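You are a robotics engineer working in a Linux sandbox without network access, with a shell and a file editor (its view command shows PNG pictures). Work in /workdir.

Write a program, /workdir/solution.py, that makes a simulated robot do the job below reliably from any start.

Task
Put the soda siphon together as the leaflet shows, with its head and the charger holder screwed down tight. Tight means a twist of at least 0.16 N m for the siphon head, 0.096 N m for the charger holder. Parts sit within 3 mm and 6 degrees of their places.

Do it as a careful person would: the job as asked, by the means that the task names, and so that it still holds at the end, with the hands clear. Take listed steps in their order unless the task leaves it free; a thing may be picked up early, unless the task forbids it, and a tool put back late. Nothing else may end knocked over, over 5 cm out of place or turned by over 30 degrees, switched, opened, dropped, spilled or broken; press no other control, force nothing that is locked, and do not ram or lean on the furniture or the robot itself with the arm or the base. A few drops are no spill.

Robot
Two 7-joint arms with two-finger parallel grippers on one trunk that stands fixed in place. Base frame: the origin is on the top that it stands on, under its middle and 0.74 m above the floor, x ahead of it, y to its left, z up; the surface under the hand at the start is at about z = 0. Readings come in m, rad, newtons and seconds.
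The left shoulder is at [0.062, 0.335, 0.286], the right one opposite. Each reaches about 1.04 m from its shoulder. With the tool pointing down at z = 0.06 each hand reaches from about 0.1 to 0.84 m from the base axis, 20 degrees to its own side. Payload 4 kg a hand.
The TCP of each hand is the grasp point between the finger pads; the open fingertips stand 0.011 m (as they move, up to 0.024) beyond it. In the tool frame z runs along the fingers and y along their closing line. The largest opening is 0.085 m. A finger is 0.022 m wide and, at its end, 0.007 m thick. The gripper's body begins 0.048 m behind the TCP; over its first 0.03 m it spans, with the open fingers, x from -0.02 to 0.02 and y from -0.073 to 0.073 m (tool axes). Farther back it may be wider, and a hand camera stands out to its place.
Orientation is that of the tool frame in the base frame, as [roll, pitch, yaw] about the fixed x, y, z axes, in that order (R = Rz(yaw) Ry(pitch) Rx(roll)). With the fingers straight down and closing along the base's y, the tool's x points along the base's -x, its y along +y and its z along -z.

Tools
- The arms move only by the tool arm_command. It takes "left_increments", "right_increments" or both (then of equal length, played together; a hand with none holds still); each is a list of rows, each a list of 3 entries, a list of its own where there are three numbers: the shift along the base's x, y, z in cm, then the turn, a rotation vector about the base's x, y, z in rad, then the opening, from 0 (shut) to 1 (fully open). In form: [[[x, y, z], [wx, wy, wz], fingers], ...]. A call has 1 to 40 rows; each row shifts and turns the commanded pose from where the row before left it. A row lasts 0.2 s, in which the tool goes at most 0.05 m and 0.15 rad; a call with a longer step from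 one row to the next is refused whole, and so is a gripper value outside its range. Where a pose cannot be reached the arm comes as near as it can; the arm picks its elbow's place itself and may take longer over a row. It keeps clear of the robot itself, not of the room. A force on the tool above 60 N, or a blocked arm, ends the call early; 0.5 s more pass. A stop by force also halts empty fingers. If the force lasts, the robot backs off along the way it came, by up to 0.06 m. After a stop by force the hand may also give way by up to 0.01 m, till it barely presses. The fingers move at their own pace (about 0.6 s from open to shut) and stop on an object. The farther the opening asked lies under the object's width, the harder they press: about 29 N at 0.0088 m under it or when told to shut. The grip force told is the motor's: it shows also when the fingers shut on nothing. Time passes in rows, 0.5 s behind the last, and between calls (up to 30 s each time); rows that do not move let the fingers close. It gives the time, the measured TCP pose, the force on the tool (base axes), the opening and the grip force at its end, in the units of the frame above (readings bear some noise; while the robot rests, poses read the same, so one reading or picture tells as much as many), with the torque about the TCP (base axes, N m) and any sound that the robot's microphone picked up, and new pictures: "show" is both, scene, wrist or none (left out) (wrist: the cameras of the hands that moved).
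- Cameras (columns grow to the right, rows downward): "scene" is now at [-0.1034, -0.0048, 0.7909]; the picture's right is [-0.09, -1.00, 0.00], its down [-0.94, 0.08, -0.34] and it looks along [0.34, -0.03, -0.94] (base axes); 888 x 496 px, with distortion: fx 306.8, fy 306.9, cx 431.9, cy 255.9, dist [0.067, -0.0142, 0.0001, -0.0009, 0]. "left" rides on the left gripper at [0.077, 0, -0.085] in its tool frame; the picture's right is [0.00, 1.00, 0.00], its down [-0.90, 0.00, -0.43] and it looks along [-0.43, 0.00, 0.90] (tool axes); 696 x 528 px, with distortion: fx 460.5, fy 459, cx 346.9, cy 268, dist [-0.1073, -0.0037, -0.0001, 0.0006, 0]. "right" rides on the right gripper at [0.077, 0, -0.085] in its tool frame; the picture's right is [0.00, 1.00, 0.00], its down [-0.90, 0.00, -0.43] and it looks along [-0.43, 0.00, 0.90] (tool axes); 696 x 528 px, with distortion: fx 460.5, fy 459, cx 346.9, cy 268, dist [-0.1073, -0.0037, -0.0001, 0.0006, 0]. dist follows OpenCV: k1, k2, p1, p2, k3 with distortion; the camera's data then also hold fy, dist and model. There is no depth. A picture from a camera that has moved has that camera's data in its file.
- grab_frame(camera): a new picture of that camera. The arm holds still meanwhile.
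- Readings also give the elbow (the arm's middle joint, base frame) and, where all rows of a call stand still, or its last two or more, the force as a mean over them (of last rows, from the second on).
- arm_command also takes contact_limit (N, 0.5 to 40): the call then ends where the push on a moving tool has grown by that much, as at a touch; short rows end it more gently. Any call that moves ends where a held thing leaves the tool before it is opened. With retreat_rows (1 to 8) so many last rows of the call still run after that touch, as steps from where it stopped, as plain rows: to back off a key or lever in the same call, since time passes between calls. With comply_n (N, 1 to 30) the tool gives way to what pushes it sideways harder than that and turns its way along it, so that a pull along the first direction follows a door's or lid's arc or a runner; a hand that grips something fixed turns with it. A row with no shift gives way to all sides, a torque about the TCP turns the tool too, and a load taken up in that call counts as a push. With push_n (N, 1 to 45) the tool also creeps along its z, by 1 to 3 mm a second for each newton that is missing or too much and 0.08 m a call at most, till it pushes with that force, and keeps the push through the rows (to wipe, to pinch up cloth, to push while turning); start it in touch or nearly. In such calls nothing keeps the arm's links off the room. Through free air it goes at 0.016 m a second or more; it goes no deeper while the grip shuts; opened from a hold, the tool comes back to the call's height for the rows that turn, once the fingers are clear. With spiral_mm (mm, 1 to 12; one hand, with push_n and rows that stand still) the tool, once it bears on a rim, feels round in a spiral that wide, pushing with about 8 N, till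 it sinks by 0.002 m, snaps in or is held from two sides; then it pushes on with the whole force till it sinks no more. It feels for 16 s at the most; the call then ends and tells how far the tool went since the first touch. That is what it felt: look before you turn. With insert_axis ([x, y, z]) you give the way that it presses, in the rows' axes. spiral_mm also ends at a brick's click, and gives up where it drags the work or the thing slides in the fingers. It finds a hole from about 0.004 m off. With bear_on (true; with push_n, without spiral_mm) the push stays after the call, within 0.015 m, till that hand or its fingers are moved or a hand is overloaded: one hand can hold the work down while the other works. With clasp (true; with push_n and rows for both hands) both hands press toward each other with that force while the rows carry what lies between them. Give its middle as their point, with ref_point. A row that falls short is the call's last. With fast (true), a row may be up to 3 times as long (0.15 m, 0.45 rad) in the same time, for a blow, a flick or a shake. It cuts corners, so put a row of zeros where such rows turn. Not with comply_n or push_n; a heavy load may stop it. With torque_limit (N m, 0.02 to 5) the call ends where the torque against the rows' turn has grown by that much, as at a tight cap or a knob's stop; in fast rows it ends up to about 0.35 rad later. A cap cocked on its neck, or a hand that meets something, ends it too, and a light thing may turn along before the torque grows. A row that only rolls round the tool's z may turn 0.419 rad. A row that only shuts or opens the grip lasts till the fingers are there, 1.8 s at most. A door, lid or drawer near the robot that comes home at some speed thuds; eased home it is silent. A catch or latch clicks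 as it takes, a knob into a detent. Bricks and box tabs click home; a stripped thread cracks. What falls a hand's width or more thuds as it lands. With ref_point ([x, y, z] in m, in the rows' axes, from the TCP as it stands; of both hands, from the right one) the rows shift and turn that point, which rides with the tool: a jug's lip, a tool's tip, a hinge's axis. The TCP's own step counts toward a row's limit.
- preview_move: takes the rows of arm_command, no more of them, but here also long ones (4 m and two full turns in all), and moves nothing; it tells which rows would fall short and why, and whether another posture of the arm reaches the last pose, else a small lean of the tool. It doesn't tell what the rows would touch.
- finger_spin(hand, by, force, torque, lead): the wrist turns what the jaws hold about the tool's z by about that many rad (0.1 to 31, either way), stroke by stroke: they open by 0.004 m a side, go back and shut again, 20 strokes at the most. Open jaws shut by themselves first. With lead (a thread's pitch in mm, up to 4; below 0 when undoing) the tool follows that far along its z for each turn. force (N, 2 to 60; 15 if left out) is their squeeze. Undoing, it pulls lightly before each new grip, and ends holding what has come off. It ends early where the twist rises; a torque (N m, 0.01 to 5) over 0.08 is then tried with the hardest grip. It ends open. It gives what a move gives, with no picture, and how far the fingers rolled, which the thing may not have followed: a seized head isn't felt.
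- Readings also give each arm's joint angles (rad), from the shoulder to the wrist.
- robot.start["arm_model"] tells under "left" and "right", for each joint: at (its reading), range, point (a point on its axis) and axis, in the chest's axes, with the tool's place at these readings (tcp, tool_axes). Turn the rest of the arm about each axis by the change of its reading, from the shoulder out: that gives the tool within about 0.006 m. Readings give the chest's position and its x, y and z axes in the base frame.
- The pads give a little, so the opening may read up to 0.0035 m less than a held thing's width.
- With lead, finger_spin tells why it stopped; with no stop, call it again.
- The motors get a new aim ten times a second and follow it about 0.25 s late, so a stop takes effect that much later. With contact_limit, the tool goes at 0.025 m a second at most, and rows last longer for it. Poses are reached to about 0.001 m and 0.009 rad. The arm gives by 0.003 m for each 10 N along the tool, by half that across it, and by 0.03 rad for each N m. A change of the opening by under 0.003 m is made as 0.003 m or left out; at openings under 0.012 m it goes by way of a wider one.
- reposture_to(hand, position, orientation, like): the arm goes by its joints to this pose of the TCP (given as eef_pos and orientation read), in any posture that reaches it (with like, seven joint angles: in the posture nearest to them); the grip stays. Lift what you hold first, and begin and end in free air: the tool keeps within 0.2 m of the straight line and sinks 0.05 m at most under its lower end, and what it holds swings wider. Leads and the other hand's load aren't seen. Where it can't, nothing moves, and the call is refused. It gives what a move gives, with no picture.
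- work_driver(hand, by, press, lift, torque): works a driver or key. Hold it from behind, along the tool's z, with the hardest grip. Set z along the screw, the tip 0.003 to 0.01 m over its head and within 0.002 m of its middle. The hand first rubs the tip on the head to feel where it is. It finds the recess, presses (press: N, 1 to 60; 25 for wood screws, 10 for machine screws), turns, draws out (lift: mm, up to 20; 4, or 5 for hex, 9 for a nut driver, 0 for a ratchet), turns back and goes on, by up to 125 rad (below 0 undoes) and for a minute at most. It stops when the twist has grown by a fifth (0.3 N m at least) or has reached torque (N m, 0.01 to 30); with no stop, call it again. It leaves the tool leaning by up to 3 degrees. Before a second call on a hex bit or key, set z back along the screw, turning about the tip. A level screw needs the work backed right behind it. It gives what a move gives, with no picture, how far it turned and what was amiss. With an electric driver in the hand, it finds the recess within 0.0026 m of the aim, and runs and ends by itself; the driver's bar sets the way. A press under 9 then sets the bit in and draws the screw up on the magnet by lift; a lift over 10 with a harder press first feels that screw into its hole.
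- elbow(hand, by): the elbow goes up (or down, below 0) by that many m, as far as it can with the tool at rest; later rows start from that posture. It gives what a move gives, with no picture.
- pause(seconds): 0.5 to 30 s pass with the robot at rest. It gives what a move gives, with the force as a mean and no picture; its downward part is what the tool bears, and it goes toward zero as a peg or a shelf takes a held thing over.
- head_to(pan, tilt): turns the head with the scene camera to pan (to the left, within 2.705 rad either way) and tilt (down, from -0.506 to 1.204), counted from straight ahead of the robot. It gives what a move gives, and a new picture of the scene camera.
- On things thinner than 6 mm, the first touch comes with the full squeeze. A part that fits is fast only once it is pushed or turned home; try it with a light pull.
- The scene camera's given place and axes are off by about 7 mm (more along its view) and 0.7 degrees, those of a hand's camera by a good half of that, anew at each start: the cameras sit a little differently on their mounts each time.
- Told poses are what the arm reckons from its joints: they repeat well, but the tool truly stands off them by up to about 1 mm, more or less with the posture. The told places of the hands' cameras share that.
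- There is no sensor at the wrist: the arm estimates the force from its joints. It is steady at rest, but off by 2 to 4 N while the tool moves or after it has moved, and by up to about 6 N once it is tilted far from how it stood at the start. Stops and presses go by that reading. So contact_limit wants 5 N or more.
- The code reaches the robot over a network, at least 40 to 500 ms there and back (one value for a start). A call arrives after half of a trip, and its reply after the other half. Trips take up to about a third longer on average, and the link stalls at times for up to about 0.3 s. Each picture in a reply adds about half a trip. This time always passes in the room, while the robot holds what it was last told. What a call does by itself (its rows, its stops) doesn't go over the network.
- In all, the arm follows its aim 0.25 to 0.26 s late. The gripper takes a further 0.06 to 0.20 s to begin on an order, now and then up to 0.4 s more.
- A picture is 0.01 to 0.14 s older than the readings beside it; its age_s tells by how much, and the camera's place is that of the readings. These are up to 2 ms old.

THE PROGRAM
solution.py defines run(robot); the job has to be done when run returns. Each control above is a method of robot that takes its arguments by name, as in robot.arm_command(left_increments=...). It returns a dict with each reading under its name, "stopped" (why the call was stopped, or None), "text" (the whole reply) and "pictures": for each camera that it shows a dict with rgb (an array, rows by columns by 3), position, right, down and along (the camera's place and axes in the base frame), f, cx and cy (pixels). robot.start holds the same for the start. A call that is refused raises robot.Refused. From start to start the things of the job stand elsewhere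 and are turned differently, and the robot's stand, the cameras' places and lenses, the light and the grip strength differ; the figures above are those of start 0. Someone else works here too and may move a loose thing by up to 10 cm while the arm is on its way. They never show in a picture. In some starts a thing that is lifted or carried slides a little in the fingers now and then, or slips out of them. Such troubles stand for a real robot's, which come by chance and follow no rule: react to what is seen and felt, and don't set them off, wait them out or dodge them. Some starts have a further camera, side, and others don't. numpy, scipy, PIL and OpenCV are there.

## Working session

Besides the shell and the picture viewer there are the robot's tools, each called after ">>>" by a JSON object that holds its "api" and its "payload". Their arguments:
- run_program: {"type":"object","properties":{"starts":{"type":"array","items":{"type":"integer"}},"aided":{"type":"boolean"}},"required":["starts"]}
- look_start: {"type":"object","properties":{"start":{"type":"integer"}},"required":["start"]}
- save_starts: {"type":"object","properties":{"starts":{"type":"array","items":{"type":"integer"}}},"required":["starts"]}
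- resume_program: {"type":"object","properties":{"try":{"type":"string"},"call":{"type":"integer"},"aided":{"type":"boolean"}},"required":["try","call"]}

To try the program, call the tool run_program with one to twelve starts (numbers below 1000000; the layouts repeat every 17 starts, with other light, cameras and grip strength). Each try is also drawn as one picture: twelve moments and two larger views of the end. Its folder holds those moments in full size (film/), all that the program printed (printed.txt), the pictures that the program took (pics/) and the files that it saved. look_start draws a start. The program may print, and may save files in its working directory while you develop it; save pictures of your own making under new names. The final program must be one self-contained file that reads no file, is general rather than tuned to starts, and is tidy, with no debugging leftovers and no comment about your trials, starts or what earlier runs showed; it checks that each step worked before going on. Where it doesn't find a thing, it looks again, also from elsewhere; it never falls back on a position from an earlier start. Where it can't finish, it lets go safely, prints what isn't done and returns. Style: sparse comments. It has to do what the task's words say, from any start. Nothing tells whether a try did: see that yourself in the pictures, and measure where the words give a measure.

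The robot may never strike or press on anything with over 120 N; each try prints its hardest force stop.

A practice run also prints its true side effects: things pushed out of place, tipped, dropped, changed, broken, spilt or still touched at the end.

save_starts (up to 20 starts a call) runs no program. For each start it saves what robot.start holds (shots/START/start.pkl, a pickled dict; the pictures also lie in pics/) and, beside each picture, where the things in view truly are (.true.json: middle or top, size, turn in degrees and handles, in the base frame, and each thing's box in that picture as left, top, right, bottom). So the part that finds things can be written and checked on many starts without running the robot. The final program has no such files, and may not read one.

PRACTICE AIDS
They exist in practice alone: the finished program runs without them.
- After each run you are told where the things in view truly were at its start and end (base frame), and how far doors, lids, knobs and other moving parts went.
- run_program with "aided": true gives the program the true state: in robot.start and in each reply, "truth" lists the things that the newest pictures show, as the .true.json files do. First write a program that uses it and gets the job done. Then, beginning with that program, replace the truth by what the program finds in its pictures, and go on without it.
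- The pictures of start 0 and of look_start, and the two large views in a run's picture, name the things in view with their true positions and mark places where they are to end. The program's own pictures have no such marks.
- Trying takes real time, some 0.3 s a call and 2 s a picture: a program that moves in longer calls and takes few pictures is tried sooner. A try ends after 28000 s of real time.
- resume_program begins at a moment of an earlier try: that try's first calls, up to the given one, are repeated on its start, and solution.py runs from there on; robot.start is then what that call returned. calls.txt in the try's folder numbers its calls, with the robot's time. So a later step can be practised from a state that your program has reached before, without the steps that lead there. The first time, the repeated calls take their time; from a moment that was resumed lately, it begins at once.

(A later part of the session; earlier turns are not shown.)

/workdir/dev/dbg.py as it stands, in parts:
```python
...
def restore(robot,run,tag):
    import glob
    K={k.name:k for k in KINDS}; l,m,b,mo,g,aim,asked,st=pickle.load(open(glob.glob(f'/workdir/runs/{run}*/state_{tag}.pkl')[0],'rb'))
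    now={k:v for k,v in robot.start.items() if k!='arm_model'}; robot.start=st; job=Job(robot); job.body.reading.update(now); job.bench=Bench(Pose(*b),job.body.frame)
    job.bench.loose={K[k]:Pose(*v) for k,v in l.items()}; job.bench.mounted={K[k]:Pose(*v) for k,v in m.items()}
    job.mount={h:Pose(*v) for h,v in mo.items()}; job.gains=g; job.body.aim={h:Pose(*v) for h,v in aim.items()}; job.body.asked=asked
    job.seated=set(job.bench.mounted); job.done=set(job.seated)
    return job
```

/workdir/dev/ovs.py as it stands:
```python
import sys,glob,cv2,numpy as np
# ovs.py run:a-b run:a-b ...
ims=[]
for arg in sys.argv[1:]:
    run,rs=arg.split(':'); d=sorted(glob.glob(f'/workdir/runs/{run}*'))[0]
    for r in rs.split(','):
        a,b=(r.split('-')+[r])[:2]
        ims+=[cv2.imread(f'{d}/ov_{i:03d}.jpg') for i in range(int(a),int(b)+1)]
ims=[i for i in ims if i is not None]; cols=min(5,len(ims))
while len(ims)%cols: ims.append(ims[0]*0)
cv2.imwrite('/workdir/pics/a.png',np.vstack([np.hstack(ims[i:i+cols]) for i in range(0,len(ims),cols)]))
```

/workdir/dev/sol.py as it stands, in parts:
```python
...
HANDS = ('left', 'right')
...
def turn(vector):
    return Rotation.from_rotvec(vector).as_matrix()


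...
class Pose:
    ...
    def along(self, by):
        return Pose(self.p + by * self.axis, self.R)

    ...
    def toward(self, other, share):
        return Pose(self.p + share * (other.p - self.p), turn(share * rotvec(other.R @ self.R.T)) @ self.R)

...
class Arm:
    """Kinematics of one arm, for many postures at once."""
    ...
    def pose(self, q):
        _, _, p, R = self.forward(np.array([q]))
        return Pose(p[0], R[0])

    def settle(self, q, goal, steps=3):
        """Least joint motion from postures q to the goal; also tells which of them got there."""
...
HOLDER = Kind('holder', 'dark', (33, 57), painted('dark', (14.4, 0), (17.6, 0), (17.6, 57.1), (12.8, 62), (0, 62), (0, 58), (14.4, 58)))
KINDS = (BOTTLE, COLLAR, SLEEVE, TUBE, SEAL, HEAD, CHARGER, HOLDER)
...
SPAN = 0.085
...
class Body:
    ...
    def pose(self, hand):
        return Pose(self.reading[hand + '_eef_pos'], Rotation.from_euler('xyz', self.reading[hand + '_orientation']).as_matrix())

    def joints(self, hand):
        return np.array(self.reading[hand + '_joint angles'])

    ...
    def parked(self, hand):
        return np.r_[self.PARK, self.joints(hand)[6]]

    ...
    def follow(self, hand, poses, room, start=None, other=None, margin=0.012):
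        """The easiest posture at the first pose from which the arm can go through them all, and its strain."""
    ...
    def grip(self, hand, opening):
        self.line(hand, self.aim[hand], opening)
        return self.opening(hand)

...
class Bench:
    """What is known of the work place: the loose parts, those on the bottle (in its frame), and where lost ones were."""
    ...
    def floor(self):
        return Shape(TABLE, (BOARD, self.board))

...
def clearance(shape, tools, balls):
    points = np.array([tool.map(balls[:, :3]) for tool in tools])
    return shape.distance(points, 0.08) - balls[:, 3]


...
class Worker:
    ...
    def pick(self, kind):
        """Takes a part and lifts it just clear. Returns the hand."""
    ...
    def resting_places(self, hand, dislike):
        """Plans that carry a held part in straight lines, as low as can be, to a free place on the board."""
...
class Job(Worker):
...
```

View /workdir/pics/a.png

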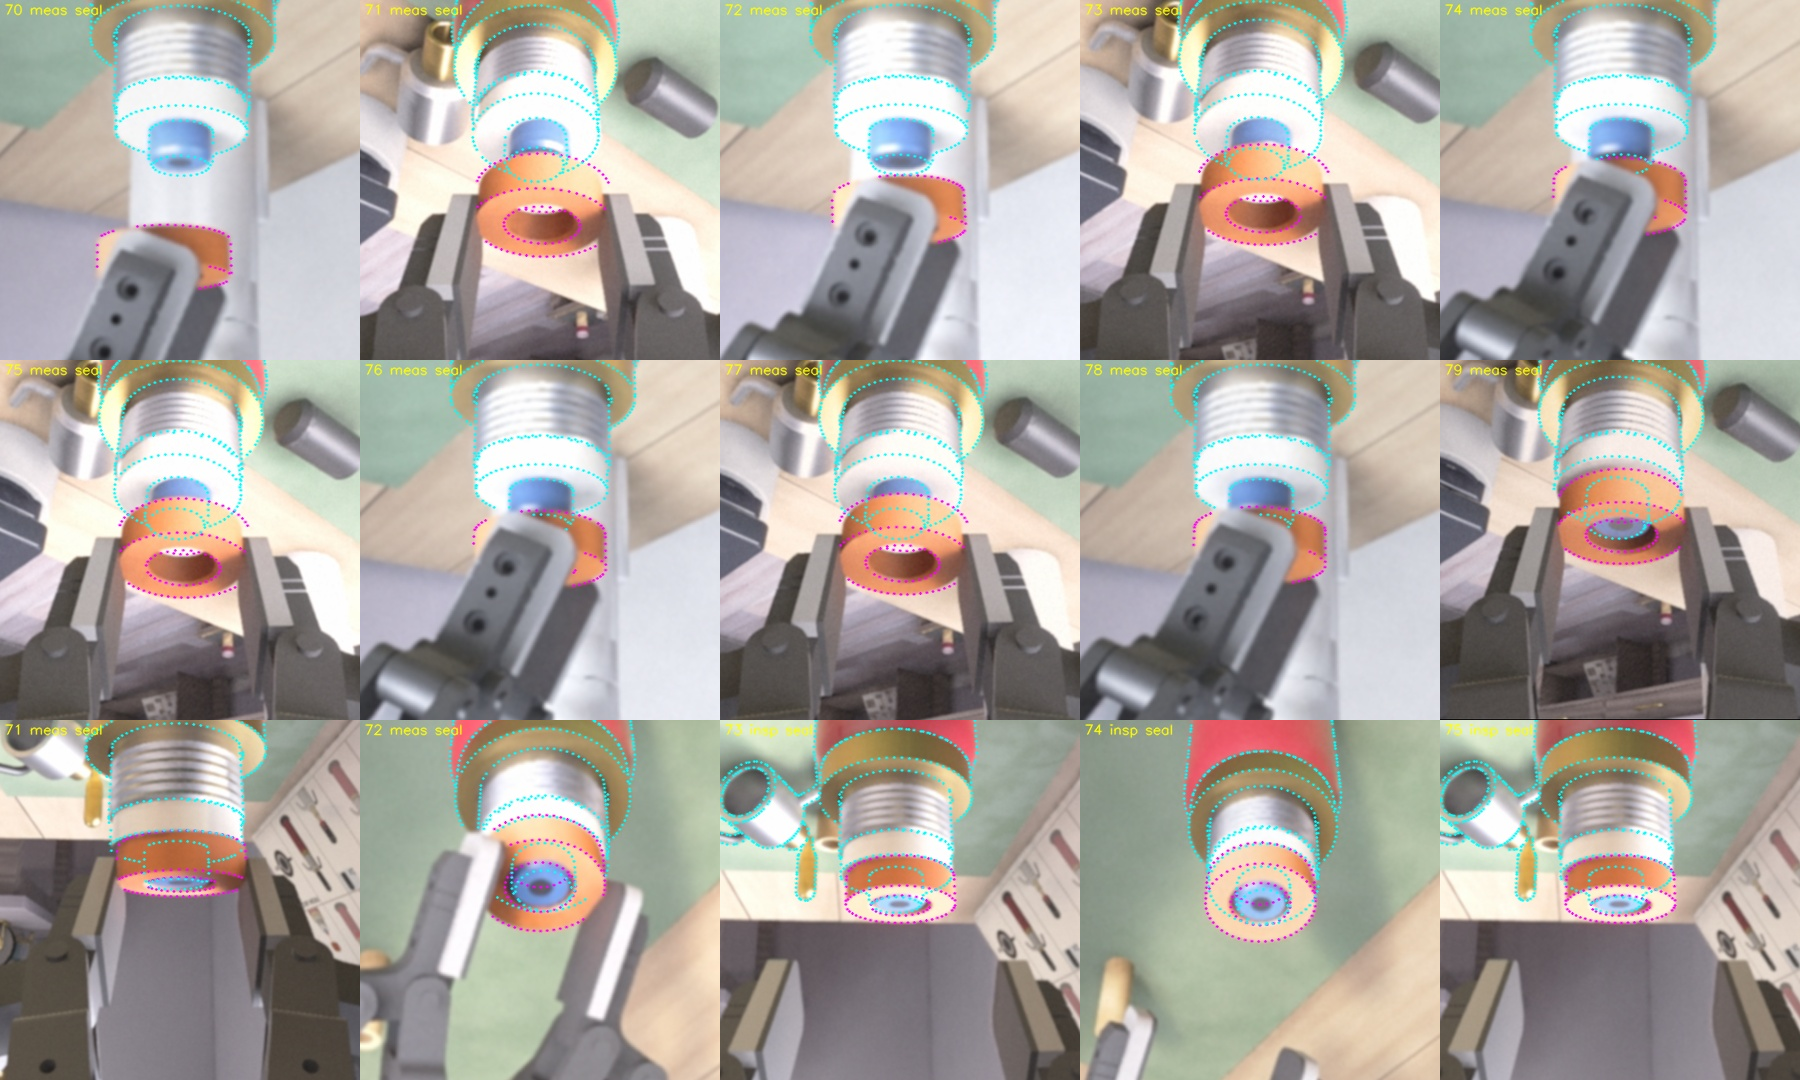

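```bash
cd /workdir; cat dev/mock.py; cat dev/t_plan.py | head -60; grep -h "reach" runs/021_start1*/printed.txt | awk '{print $2,$5}' | sort | uniq -c | awk '{printf "%s:%s(%s) ", $2,$3,$1}'; echo; grep -A3 "reach holder" runs/021_start108/printed.txt runs/021_start111/printed.txt runs/021_start100/printed.txt| cut -c1-170; python3 - <<'EOF'
import cv2,glob,numpy as np
f=[sorted(glob.glob('/workdir/runs/021_start105/pics/*left.png'))[-3]]+[sorted(glob.glob(f'/workdir/runs/021_start{s}/pics/*right.png'))[-1] for s in (108,111)]
print(f); cv2.imwrite('/workdir/pics/a.png',np.hstack([cv2.imread(x) for x in f]))
EOF
```

```text
from vis import *
P=loadposes(); BP=L('boards.pkl')
class Mock:
    class Refused(Exception): pass
    def __init__(self,s):
        self.start=L(f'/workdir/shots/{s}/start.pkl'); self.r={k:v for k,v in self.start.items() if k not in('pictures','arm_model')}; self.r['stopped']=None
        self.arm={h:Arm(self.start,h) for h in HANDS}; self.n=0
    def set(self,h,q):
        p=self.arm[h].pose(q); self.r[h+'_joint angles']=list(q); self.r[h+'_eef_pos']=list(p.p); self.r[h+'_orientation']=list(Rotation.from_matrix(p.R).as_euler('xyz'))
    def reposture_to(self,hand,position,orientation,like):
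        self.r['clock']+=1+np.abs(np.array(like)-self.r[hand+'_joint angles']).max()*1.5; self.n+=1
        self.set(hand,np.array(like)); return dict(self.r)
    def arm_command(self,**k):
        for h in HANDS:
            for sh,w,g in k.get(h+'_increments',()):
                q=np.array(self.r[h+'_joint angles']); p=self.arm[h].pose(q)
                self.set(h,self.arm[h].settle(q[None],Pose(p.p+np.array(sh)/100,turn(w)@p.R))[0][0]); self.r[h+'_opening']=g*SPAN
        return dict(self.r)
def make(s):
    job=Job(Mock(s)); B=job.bench=Bench(Pose(*BP[s]),job.body.frame)
    for k in KINDS:
        if (s,k.name) in P:
            p=P[s,k.name]; B.loose[k]=p.shifted(-UP*B.floor().distance(p.map(k.hull),1).min())
    job.look_at=lambda *a:None; job.shot=lambda *a:None; job.check_hold=lambda *a:True; job.gripping=lambda h:True
    job.squeeze=lambda plan:job.body.grip(plan.hand,plan.grasp.width)
    return job
from mock import *
import sys,traceback
from multiprocessing import Pool
def one(s):
    job=make(s); B=job.bench; row=[]; t0=time.time()
    try:
        if BOTTLE not in B.loose: return
        a=B.loose[BOTTLE].p.copy(); job.ready_bottle(); row.append(f'{a[:2]}->{B.loose[BOTTLE].p[:2]} {time.time()-t0:.0f}s')
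        for k in KINDS[1:]:
            pl=PLACES[k]
            if k in B.loose:
                for i in range(3):
                    h=job.pick(k); lean=np.degrees(job.held[h].grasp.lean); plan=job.bring(k,h)
                    if plan: break
                    job.put_down(h); row.append(f'{k.name[:4]} {lean:.0f} PUT')
                else: row.append('FAIL'); break
                hs=job.watch(h,B.loose[BOTTLE].map(pl.rim*UP),plan.way)
                job.move(h,plan.way[2]); job.let_go(h)
                row.append(f'{k.name[:4]} {h[0]}{lean:.0f} c{plan.cost:.1f}'+(' NOWATCH' if len(hs)<2 else ''))
            B.mounted[k]=Pose(pl.rest*UP,np.eye(3))
            if pl.twist:
                st,tu=job.plan_screwing(k); job.reach(BOTTLE,st); job.reach(k,tu,alone=False); job.back_out(tu); job.back_out(st)
                row.append(f'screw {st.hand[0]}{np.degrees(st.grasp.lean):.0f} {st.cost:.1f} {tu.cost:.1f}'); B.mounted[k]=Pose(pl.tight*UP,np.eye(3))
        for h in HANDS: job.park(h)
    except Setback as e: row.append('SETBACK '+str(e))
    except Exception: traceback.print_exc()
    print(s,' | '.join(row),f'{time.time()-t0:.0f}s',job.body.robot.n,flush=True)
with Pool(2) as p: p.map(one,[int(a) for a in sys.argv[1:]] or range(17),1)
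Blocked:way(2) Setback:is(7) bottle:-12.0(1) bottle:-25.0(1) bottle:0.0(1) bottle:25.0(3) bottle:80.0(16) charger:0.0(5) charger:12.0(4) collar:-12.0(2) collar:-25.0(3) collar:0.0(10) collar:12.0(1) collar:25.0(1) head:-25.0(1) head:0.0(9) head:45.0(2) head:60.0(8) head:90.0(1) holder:0.0(7) holder:110.0(3) holder:45.0(3) holder:60.0(7) seal:-12.0(2) seal:0.0(2) seal:12.0(1) seal:25.0(4) seal:45.0(4) sleeve:-12.0(2) sleeve:-90.0(1) sleeve:0.0(5) sleeve:12.0(1) sleeve:35.0(2) sleeve:45.0(5) tube:0.0(11) 
runs/021_start108/printed.txt:  reach holder right lean 110.0 beyond 0.0103 spare 0.02 cost 6.7 t 617.1
runs/021_start108/printed.txt-SETBACK Setback no place to put the holder down t 635.8 calls 342 ['seat', 'put_down']
runs/021_start108/printed.txt-SETBACK Setback no place to put the holder down t 635.8 calls 342 ['seat', 'put_down']
runs/021_start108/printed.txt-SETBACK Setback no place to put the holder down t 635.8 calls 342 ['seat', 'put_down']
--
runs/021_start111/printed.txt:  reach holder right lean 110.0 beyond 0.0103 spare 0.02 cost 6.7 t 591.6
runs/021_start111/printed.txt-SETBACK Setback no place to put the holder down t 613.8 calls 324 ['seat', 'put_down']
runs/021_start111/printed.txt-SETBACK Setback no place to put the holder down t 613.8 calls 324 ['seat', 'put_down']
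runs/021_start111/printed.txt-SETBACK Setback no place to put the holder down t 613.8 calls 324 ['seat', 'put_down']
--
runs/021_start100/printed.txt:  reach holder right lean 110.0 beyond 0.0 spare 0.009 cost 8.2 t 641.1
runs/021_start100/printed.txt-      ! arm_command stopped in row 7 (right hand): the force on the tool changed by as much as was asked; the commanded pose now lies on the
runs/021_start100/printed.txt-SETBACK Setback the holder needs another grip t 673.5 calls 328 ['seat']
runs/021_start100/printed.txt:  reach holder right lean 45.0 beyond 0.0035 spare 0.02 cost 2.8 t 673.5
runs/021_start100/printed.txt-    meas holder n1 off -0.27 1.30 z 297.7 tilt 0.24 sup 0.71 0.69 tri 0.0 bz 8.8 mouth [  0.    0.  224.1] F [ 0.4 -1.8  1. ] t 708.2
runs/021_start100/printed.txt-   watch left slant 69.0 across 107.0 t 713.8
runs/021_start100/printed.txt-    meas holder n2 off -0.72 0.18 z 282.4 tilt 0.24 sup 0.54 0.62 tri 0.7 bz 8.9 mouth [  0.1   0.  224. ] F [0.5 0.1 1. ] t 713.8
--
runs/021_start100/printed.txt:  reach holder right lean 0.0 beyond 0 spare 0.02 cost 0.4 t 755.6
runs/021_start100/printed.txt-    inspect holder [  1.1   0.2 218.3] col 0.93 tilt 0.1 spin 0 sup 0.79
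runs/021_start100/printed.txt-   spin 1 None 6.283 4 tcp [ 0.246 -0.113  0.281] None t 799.0
runs/021_start100/printed.txt-    inspect holder [  1.4   0.  216.6] col 0.93 tilt 0.1 spin 0 sup 0.79
['/workdir/runs/021_start105/pics/478_left.png', '/workdir/runs/021_start108/pics/381_right.png', '/workdir/runs/021_start111/pics/365_right.png']
```

View /workdir/pics/a.png

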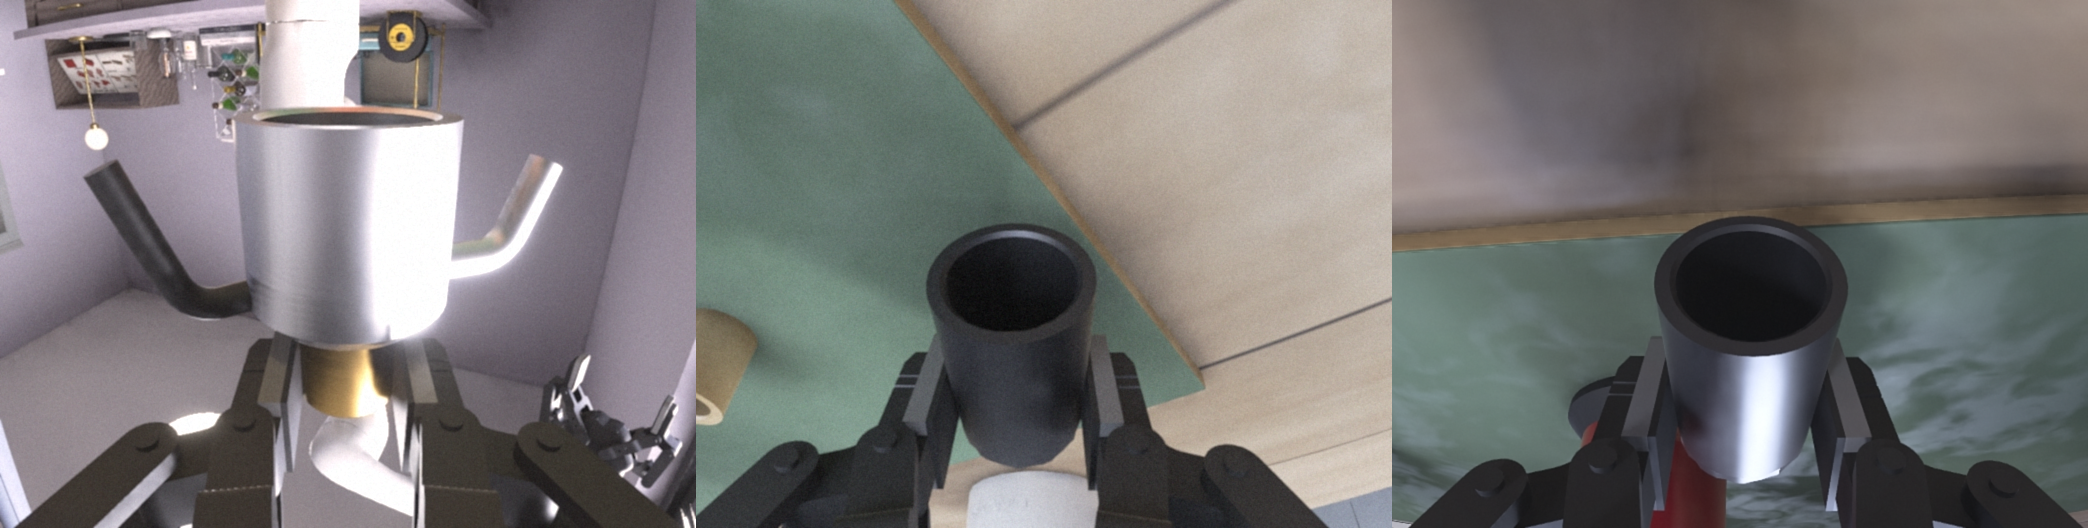

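```bash
cd /workdir; cat dev/vis.py | head -20; cat > dev/off.py <<'EOF'
import os; os.environ['OMP_NUM_THREADS']=os.environ['OPENBLAS_NUM_THREADS']='1'
import pickle,glob,time,json,sys
from sol import *
np.set_printoptions(precision=3,suppress=True,linewidth=170)
K={k.name:k for k in KINDS}
class Mock:
    class Refused(Exception): pass
    def __init__(self,start):
        self.start=start; self.r={k:v for k,v in self.start.items() if k not in('pictures','arm_model')}; self.r['stopped']=None
        self.arm={h:Arm(self.start,h) for h in HANDS}; self.n=0
    def set(self,h,q):
        p=self.arm[h].pose(q); self.r[h+'_joint angles']=list(q); self.r[h+'_eef_pos']=list(p.p); self.r[h+'_orientation']=list(Rotation.from_matrix(p.R).as_euler('xyz'))
    def reposture_to(self,hand,position,orientation,like):
        self.r['clock']+=1+np.abs(np.array(like)-self.r[hand+'_joint angles']).max()*1.5; self.n+=1
        self.set(hand,np.array(like)); return dict(self.r)
    def arm_command(self,**k):
        for h in HANDS:
            for sh,w,g in k.get(h+'_increments',()):
                q=np.array(self.r[h+'_joint angles']); p=self.arm[h].pose(q)
                self.set(h,self.arm[h].settle(q[None],Pose(p.p+np.array(sh)/100,turn(w)@p.R))[0][0]); self.r[h+'_opening']=g*SPAN
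        return dict(self.r)
def load(run,tag,blind=True):
    l,m,b,mo,g,aim,asked,st=pickle.load(open(glob.glob(f'/workdir/runs/{run}*/state_{tag}.pkl')[0],'rb'))
    job=Job(Mock(st)); job.bench=Bench(Pose(*b),job.body.frame)
    job.bench.loose={K[k]:Pose(*v) for k,v in l.items()}; job.bench.mounted={K[k]:Pose(*v) for k,v in m.items()}
    job.mount={h:Pose(*v) for h,v in mo.items()}; job.gains=g; job.seated=set(job.bench.mounted); job.done=set(job.seated)
    for h in HANDS: job.body.robot.set(h,job.body.parked(h))
    job.body.reading.update(job.body.robot.r); job.body.aim={h:job.body.pose(h) for h in HANDS}
    if blind:
        job.look_at=lambda *a:None; job.shot=lambda *a:None; job.check_hold=lambda *a:True; job.gripping=lambda h:True
        job.squeeze=lambda plan:job.body.grip(plan.hand,plan.grasp.width)
    return job
def pic(path):
    d=json.load(open(path[:-4]+'.json')); d['rgb']=cv2.imread(path)[...,::-1].copy(); return d
EOF
cat > /tmp/t1.py <<'EOF'
from off import *
for run in ('021_start108','021_start111'):
    job=load(run,'charger'); B=job.bench; body=job.body
    print(B.loose[HOLDER].p,B.loose[HOLDER].axis)
    h=job.pick(HOLDER); g=job.held[h].grasp; print(h,np.degrees(g.lean),g.beyond,g.side,body.aim[h].axis,body.joints(h))
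    plans=job.resting_places(h,lambda s:0); print(len(plans))
    from collections import Counter; c=Counter()
    room, clutter, balls = B.room(), B.clutter(), body.balls(h)
    for plan in plans[:300]:
        high, over, end = plan.way
        across = [high.toward(over, share) for share in np.linspace(0, 1, 13)]
        gaps = clearance(clutter, [*across, end], balls).min(axis=1)
        c[(bool((gaps[2:] > 0.012).all()), bool(gaps[1] > min(gaps[0], 0.012) - 0.001), bool(clearance(B.floor(), across[1:], balls).min() > 0.003), body.follow(h, [*across, end, end.along(-0.05)], room, start=body.joints(h))[0] is not None)]+=1
    print(c)
EOF
cd dev; PYTHONPATH=. python3 /tmp/t1.py; cat ../runs/021_start108/pics/381_right.json
```

```text
from sol import *
import pickle, glob, os, time
np.set_printoptions(precision=2,suppress=True,linewidth=170)
def L(f): return pickle.load(open(f,'rb'))
NAMES={'siphon bottle':'bottle','neck collar':'collar','level sleeve':'sleeve','riser tube':'tube','rubber seal':'seal','siphon head':'head','soda charger':'charger','charger holder':'holder'}
def overlay(shot,shapes,middle,half=None,zoom=4,others=Shape(),size=400,gamma=0.75):
    c=shot.project(middle); half=half or 50
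    z=size/(2*half); M=np.array([[z,0,size/2-z*c[0]],[0,z,size/2-z*c[1]]])
    im=cv2.warpAffine((255*(np.clip(shot.rgb,0,255)/255)**gamma).astype(np.uint8),M,(size,size),flags=cv2.INTER_CUBIC)
    for sh,col in zip(shapes,[(255,0,255),(0,255,255),(255,255,0)]*5):
        uv=shot.outline(sh,middle,others,pixels=max(1.5,7/z))[1]
        for u in uv@M[:,:2].T+M[:,2]: cv2.circle(im,(int(round(u[0]*16)),int(round(u[1]*16))),14,col,-1,cv2.LINE_AA,4)
    return im
def tile(ims,cols,f='/workdir/pics/a.png'):
    ims=list(ims)
    while len(ims)%cols: ims.append(ims[0]*0)
    cv2.imwrite(f,np.vstack([np.hstack(ims[i:i+cols]) for i in range(0,len(ims),cols)])[...,::-1])
def label(im,t): cv2.putText(im,t,(4,14),0,0.45,(255,255,0),1,cv2.LINE_AA); return im
KIND={k.name:k for k in KINDS}
def mounts(): return {k:Pose(*v) for k,v in L('/workdir/dev/mounts.pkl').items()}
{"position": [0.3275, -0.5073, 0.1097], "right": [-0.5579, -0.8299, -0.0008], "down": [-0.5935, 0.3983, 0.6993], "along": [-0.5801, 0.3907, -0.7148], "f": 460.5, "cx": 346.9, "cy": 268.0, "fy": 459.0, "dist": [-0.1073, -0.0037, -0.0001, 0.0006, 0], "model": "radial", "age_s": 0.034}Traceback (most recent call last):
  File "/tmp/t1.py", line 1, in <module>
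    from off import *
  File "/workdir/dev/off.py", line 3, in <module>
    from sol import *
  File "/workdir/dev/sol.py", line 7, in <module>
    import cv2
ModuleNotFoundError: No module named 'cv2'
```

```bash
cd /workdir; echo $PYTHONPATH; cp /tmp/t1.py dev/t1.py; cp /tmp/e2.py dev/e_old.py; cd dev; python3 t1.py
```

```text
[ 0.274 -0.471  0.028] [-0.831  0.557 -0.01 ]
right -110.0 0.0103 4.712400224972935 [-0.277  0.185 -0.943] [-0.084  0.637  0.697  2.281 -0.502  0.769 -2.551]
1200
Counter({(False, True, True, False): 135, (True, True, True, False): 101, (False, True, True, True): 48, (True, True, True, True): 16})
[0.13  0.093 0.026] [ 0.997 -0.079  0.002]
right 110.0 0.0103 1.5692820813743495 [ 0.342 -0.027 -0.939] [1.607 0.682 0.063 1.914 0.536 0.64  1.056]
1200
Counter({(True, True, True, True): 123, (False, True, True, True): 79, (True, True, True, False): 58, (False, True, True, False): 40})
```

```bash
cd /workdir; grep -v '^ *$' runs/021_start101/printed.txt | grep -v "spot \['" | sed 's/ bz .* mouth / /; s/ F .*//; s/arm_command//' | cut -c1-110 | sed -n '/DUMP sleeve/,/DUMP tube/p' | head -60; for d in runs/021_*; do echo -n "$(basename $d) "; grep meas $d/printed.txt | awk '{print $2}' | uniq -c | awk '{printf "%s:%s ", $2,$1}'; echo; done
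```

```text
DUMP sleeve 218.1 calls 156
  reach tube left lean 0.0 beyond 0.0 spare 0.02 cost 0.7 t 218.1
    meas tube n1 off 6.75 -1.35 z 204.9 tilt 2.26 sup 0.69 0.74 tri 0.0 [  1.1  -0.2 171.9]
   watch right slant 69.0 across 75.0 t 249.1
    meas tube n2 off -0.63 0.69 z 190.0 tilt 0.36 sup 0.69 0.24 tri 0.0 [  0.6  -0.1 170.1]
    meas tube n2 off 0.40 0.38 z 179.6 tilt 0.04 sup 0.69 0.24 tri 0.0 [  0.6  -0.1 170. ]
    meas tube n2 off 3.80 -0.57 z 175.9 tilt 1.38 sup 0.69 0.19 tri 0.0 [  0.5  -0.1 170. ]
    meas tube n2 off 0.99 0.83 z 173.5 tilt 0.39 sup 0.69 0.20 tri 0.0 [  0.5  -0.1 169.9]
    meas tube n2 off 3.06 -0.32 z 173.3 tilt 1.23 sup 0.69 0.18 tri 0.0 [  0.5  -0.1 170. ]
      !  stopped in row 6 (left hand): the force on the tool changed by as much as was asked; the commanded po
    meas tube n2 off 1.73 -0.08 z 168.8 tilt 0.56 sup 0.68 0.19 tri 0.0 [  0.5  -0.1 169.9]
    meas tube n2 off -8.50 2.99 z 182.7 tilt 3.28 sup 0.69 0.28 tri 0.0 [  0.5  -0.1 170. ]
    meas tube n2 off 2.88 -1.73 z 181.3 tilt 0.90 sup 0.69 0.17 tri 0.0 [  0.5  -0.1 170. ]
    meas tube n2 off 3.65 -0.77 z 175.6 tilt 1.25 sup 0.69 0.21 tri 0.0 [  0.6  -0.1 170. ]
    meas tube n2 off 2.75 -1.06 z 174.0 tilt 1.02 sup 0.69 0.16 tri 0.0 [  0.5  -0.1 170. ]
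    meas tube n2 off 2.71 -0.94 z 172.7 tilt 0.81 sup 0.69 0.17 tri 0.0 [  0.5  -0.1 169.9]
      !  stopped in row 6 (left hand): the force on the tool changed by as much as was asked; the commanded po
    meas tube n2 off -0.99 -1.08 z 168.6 tilt 0.67 sup 0.68 0.20 tri 0.0 [  0.6  -0.  169.8]
    meas tube n2 off -2.83 0.28 z 182.2 tilt 1.12 sup 0.68 0.18 tri 0.0 [  0.6  -0.1 170.1]
    meas tube n2 off -4.05 0.72 z 180.7 tilt 1.43 sup 0.69 0.25 tri 0.0 [  0.6  -0.2 170.1]
    meas tube n2 off -4.15 0.57 z 177.5 tilt 1.46 sup 0.69 0.25 tri 0.0 [  0.6  -0.1 170. ]
    meas tube n2 off 3.15 -0.53 z 173.8 tilt 1.55 sup 0.68 0.20 tri 0.0 [  0.6  -0.2 170. ]
    meas tube n2 off 2.81 -0.35 z 172.6 tilt 1.24 sup 0.69 0.15 tri 0.0 [  0.5  -0.1 170. ]
      !  stopped in row 7 (left hand): the force on the tool changed by as much as was asked; the commanded po
    meas tube n2 off 1.42 -0.56 z 168.5 tilt 0.62 sup 0.68 0.15 tri 0.0 [  0.6  -0.1 170. ]
    meas tube n2 off -11.07 2.72 z 183.4 tilt 4.08 sup 0.69 0.27 tri 0.0 [  0.5  -0.2 170. ]
    meas tube n2 off 4.98 -0.85 z 180.5 tilt 1.89 sup 0.69 0.22 tri 0.0 [  0.5  -0.1 170. ]
    meas tube n2 off 3.65 -0.33 z 176.0 tilt 1.34 sup 0.70 0.18 tri 0.0 [  0.5  -0.1 170. ]
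    meas tube n2 off 3.15 -0.14 z 173.9 tilt 1.04 sup 0.69 0.15 tri 0.0 [  0.5  -0.1 170. ]
    meas tube n2 off 2.88 -0.85 z 172.8 tilt 1.22 sup 0.70 0.13 tri 0.0 [  0.5  -0.1 170. ]
      !  stopped in row 6 (left hand): the force on the tool changed by as much as was asked; the commanded po
    meas tube n2 off -14.41 4.05 z 166.8 tilt 4.60 sup 0.68 0.31 tri 2.8 [  0.6  -0.  170.1]
      !  stopped in row 2 (left hand): the force on the tool changed by as much as was asked; the commanded po
    meas tube n2 off -15.60 4.54 z 166.7 tilt 5.33 sup 0.68 0.31 tri 2.6 [  0.5  -0.  170. ]
    meas tube n2 off -16.99 5.00 z 181.9 tilt 5.50 sup 0.69 0.32 tri 3.4 [  0.5  -0.  170.1]
    meas tube n2 off 5.62 -1.00 z 183.3 tilt 0.80 sup 0.69 0.23 tri 0.0 [  0.5  -0.1 170.2]
    meas tube n2 off 4.11 -0.75 z 177.2 tilt 1.18 sup 0.69 0.19 tri 0.0 [  0.5  -0.1 170.2]
    meas tube n2 off 3.07 0.07 z 174.3 tilt 0.88 sup 0.69 0.15 tri 0.0 [  0.5  -0.1 170. ]
    meas tube n2 off 1.90 0.81 z 173.8 tilt 0.28 sup 0.69 0.17 tri 0.0 [  0.5   0.  170. ]
      !  stopped in row 6 (left hand): the force on the tool changed by as much as was asked; the commanded po
    meas tube n2 off -6.30 3.45 z 169.5 tilt 2.95 sup 0.68 0.25 tri 0.0 [  0.6  -0.1 170. ]
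    meas tube n2 off -8.08 2.79 z 182.5 tilt 3.74 sup 0.68 0.28 tri 0.0 [  0.5  -0.1 170.1]
    meas tube n2 off 4.63 -0.89 z 179.8 tilt 1.71 sup 0.69 0.20 tri 0.0 [  0.5  -0.  170.1]
    meas tube n2 off -5.19 -0.77 z 176.6 tilt 2.30 sup 0.69 0.27 tri 0.0 [  0.4  -0.  170. ]
    meas tube n2 off 3.16 -0.83 z 174.5 tilt 1.07 sup 0.68 0.22 tri 0.0 [  0.4  -0.  170. ]
    meas tube n2 off 2.08 -0.98 z 172.4 tilt 1.02 sup 0.68 0.16 tri 0.0 [  0.5  -0.1 169.9]
      !  stopped in row 6 (left hand): the force on the tool changed by as much as was asked; the commanded po
    meas tube n2 off -4.65 -0.64 z 168.8 tilt 2.16 sup 0.69 0.25 tri 0.0 [  0.5  -0.1 170. ]
SETBACK Setback the tube does not go in t 316.1 calls 291 ['seat']
    meas tube n1 off -6.46 -4.80 z 205.9 tilt 2.77 sup 0.67 0.72 tri 0.0 [  0.8   0.4 171.6]
   watch right slant 69.0 across 118.0 t 328.2
    meas tube n2 off 0.71 -0.32 z 190.2 tilt 0.14 sup 0.67 0.85 tri 0.6 [  0.3   0.1 169.9]
    meas tube n2 off 0.66 -0.26 z 179.6 tilt 0.14 sup 0.67 0.85 tri 0.6 [  0.4   0.2 169.9]
    meas tube n2 off 0.65 -0.18 z 175.9 tilt 0.16 sup 0.67 0.85 tri 0.5 [  0.3   0.2 169.9]
    meas tube n2 off 0.71 -0.21 z 174.1 tilt 0.16 sup 0.66 0.84 tri 0.5 [  0.4   0.1 169.9]
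    meas tube n2 off 0.72 -0.33 z 172.9 tilt 0.21 sup 0.67 0.83 tri 0.5 [  0.3   0.1 169.9]
    meas tube n2 off 1.38 0.33 z 162.8 tilt 0.30 sup 0.69 0.82 tri 1.1 [  0.3   0.1 169.9]
    meas tube n2 off -1.36 -3.51 z 18.5 tilt 1.44 sup 0.65 0.68 tri -1.8 [  0.6   0.3 170.3]
    inspect tube [ 0.3  0.2 15.6] col 0.83 tilt 0.4 spin 0 sup 0.73
DUMP tube 350.4 calls 322
021_start100 collar:6 sleeve:6 tube:6 seal:8 head:6 charger:6 holder:8 
021_start101 collar:8 sleeve:6 tube:46 seal:7 head:8 charger:8 holder:8 
021_start102 collar:6 sleeve:8 
021_start103 collar:6 sleeve:8 tube:6 seal:8 arm_command:1 Setback:1 head:6 charger:6 holder:6 
021_start104 collar:6 sleeve:7 tube:6 seal:6 
021_start105 collar:7 sleeve:8 tube:8 seal:8 Setback:20 arm_command:1 
021_start106 arm_command:1 Setback:1 collar:8 sleeve:6 tube:8 seal:31 head:7 charger:8 holder:6 
021_start107 collar:6 sleeve:6 tube:8 seal:8 head:6 charger:8 holder:8 
021_start108 collar:8 sleeve:8 tube:8 seal:7 head:6 charger:7 
021_start109 collar:6 arm_command:1 Setback:1 sleeve:6 tube:6 seal:6 head:8 charger:6 arm_command:1 Setback:1 reposture_to:1 Setback:1 reposture_to:1 Setback:1 holder:6 
021_start110 collar:6 sleeve:6 tube:6 seal:8 head:7 charger:6 holder:6 
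021_start111 collar:6 sleeve:6 tube:6 seal:8 head:6 charger:8 
```

```bash
cd /workdir; grep -v '^ *$' runs/021_start106/printed.txt | grep -v "spot \['" | sed 's/ bz .* mouth / /; s/ F .*//; s/arm_command//' | cut -c1-100 | sed -n '/DUMP tube/,/DUMP seal/p' | head -48; python3 dev/ovs.py 021_start101:44-53 021_start106:58-72
```

```text
DUMP tube 260.0 calls 180
  reach seal right lean 0.0 beyond 0.0 spare 0.02 cost 1.2 t 260.0
    meas seal n1 off -0.40 -0.24 z 212.9 tilt 1.13 sup 0.72 0.71 tri 0.0 [ -0.3   0.1 179.2]
   watch left slant 69.0 across 82.0 t 293.8
    meas seal n2 off -0.80 0.21 z 198.5 tilt 1.86 sup 0.72 0.17 tri 0.0 [ -0.1   0.1 179.7]
    meas seal n2 off -0.74 0.20 z 188.5 tilt 2.33 sup 0.71 0.22 tri 0.0 [ -0.    0.1 179.9]
    meas seal n2 off -0.35 -0.03 z 185.2 tilt 2.68 sup 0.72 0.20 tri 0.0 [  0.1   0.2 180. ]
    meas seal n2 off -1.09 -0.60 z 173.4 tilt 3.80 sup 0.70 0.19 tri 0.0 [  0.3   1.2 178.1]
    meas seal n2 off -6.96 -0.82 z 162.2 tilt 9.23 sup 0.68 0.32 tri 6.3 [  0.2   0.5 182.8]
    meas seal n2 off -5.84 -0.22 z 193.4 tilt 13.27 sup 0.71 0.18 tri 0.0 [ -0.1   0.1 179.8]
    meas seal n2 off -0.13 0.46 z 190.5 tilt 0.29 sup 0.68 0.14 tri 0.0 [ -0.1   0.  179.7]
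    meas seal n2 off -0.10 0.39 z 186.2 tilt 0.31 sup 0.70 0.10 tri 0.0 [  0.    0.  180.1]
    meas seal n2 off -0.36 -0.25 z 173.9 tilt 0.22 sup 0.66 0.19 tri 0.0 [  0.5   0.1 174.2]
    meas seal n2 off -0.42 0.35 z 169.3 tilt 0.36 sup 0.63 0.20 tri 0.0 [  0.6  -0.  183. ]
    inspect seal [  2.   -0.1 168.3] col 0.00 tilt 5.5 spin -20 sup 0.44
    inspect seal [  1.5   0.1 164.8] col 0.00 tilt 4.7 spin -23 sup 0.49
SETBACK Setback the seal is not where it was t 322.8 calls 235 ['seat', 'verify', 'forget']
   spot [('seal', [0.392, 0.036, 0.014], 1.0)]
  reach seal right lean 0.0 beyond 0.0 spare 0.02 cost 1.3 t 331.2
    meas seal n1 off -0.72 0.85 z 212.4 tilt 1.31 sup 0.72 0.68 tri 0.0 [ -0.2   0.2 179.4]
   watch left slant 69.0 across 89.0 t 358.1
    meas seal n2 off 4.14 -1.45 z 206.4 tilt 2.25 sup 0.70 0.19 tri -8.9 [ -0.1   0.1 179.8]
    meas seal n2 off 0.04 0.29 z 190.5 tilt 3.37 sup 0.68 0.60 tri -4.9 [  0.1   0.  180.1]
    meas seal n2 off -0.27 0.84 z 184.9 tilt 2.08 sup 0.69 0.64 tri -4.1 [  0.2  -0.1 180.1]
    meas seal n2 off -0.18 -0.29 z 183.6 tilt 2.15 sup 0.69 0.62 tri -4.1 [  0.2  -0.1 180.1]
      !  stopped in row 7 (right hand): the force on the tool changed by as much as was asked; the c
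    meas seal n2 off 0.56 -0.20 z 177.6 tilt 0.52 sup 0.69 0.64 tri -4.4 [  0.2   0.3 179.6]
    meas seal n2 off 0.28 -0.26 z 192.5 tilt 0.46 sup 0.69 0.77 tri -4.4 [  0.2   0.3 180. ]
    meas seal n2 off -0.61 -0.51 z 190.4 tilt 0.72 sup 0.69 0.64 tri -4.9 [  0.2   0.2 180.1]
    meas seal n2 off -0.82 0.07 z 185.6 tilt 0.51 sup 0.69 0.65 tri -4.5 [  0.3   0.1 180.1]
    meas seal n2 off -0.80 0.19 z 184.5 tilt 0.60 sup 0.69 0.62 tri -4.5 [  0.3   0.1 180.1]
    meas seal n2 off -0.96 0.11 z 183.4 tilt 1.64 sup 0.69 0.64 tri -4.6 [  0.3   0.1 180.1]
      !  stopped in row 7 (right hand): the force on the tool changed by as much as was asked; the c
    meas seal n2 off -0.03 0.48 z 177.4 tilt 1.01 sup 0.69 0.65 tri -4.2 [  0.    0.1 180.3]
      !  stopped in row 4 (right hand): the force on the tool changed by as much as was asked; the c
    meas seal n2 off 0.84 0.65 z 177.8 tilt 1.92 sup 0.69 0.85 tri -2.5 [ -0.1  -0.1 179.4]
    meas seal n2 off 0.24 0.05 z 192.0 tilt 2.02 sup 0.69 0.86 tri -1.9 [  0.1  -0.1 180.1]
    meas seal n2 off -0.81 -0.04 z 189.8 tilt 1.84 sup 0.69 0.80 tri -2.0 [ -0.   -0.2 180.1]
    meas seal n2 off -0.70 -0.83 z 185.2 tilt 1.82 sup 0.69 0.86 tri -2.0 [  0.1  -0.4 180.1]
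    meas seal n2 off -0.68 -0.59 z 183.8 tilt 1.80 sup 0.68 0.84 tri -2.0 [  0.2  -0.3 180.1]
    meas seal n2 off -0.69 -0.61 z 182.8 tilt 1.87 sup 0.68 0.87 tri -2.0 [  0.2  -0.3 180.1]
    meas seal n2 off -0.27 -0.62 z 173.9 tilt 2.07 sup 0.69 0.86 tri -0.8 [ -0.   -0.2 179.6]
    meas seal n2 off 0.43 -1.01 z 170.7 tilt 1.48 sup 0.66 0.79 tri -1.6 [ -0.8   0.7 179.1]
    inspect seal [ -0.6  -0.3 170.1] col 0.99 tilt 0.5 spin -53 sup 0.75
DUMP seal 410.2 calls 320
```

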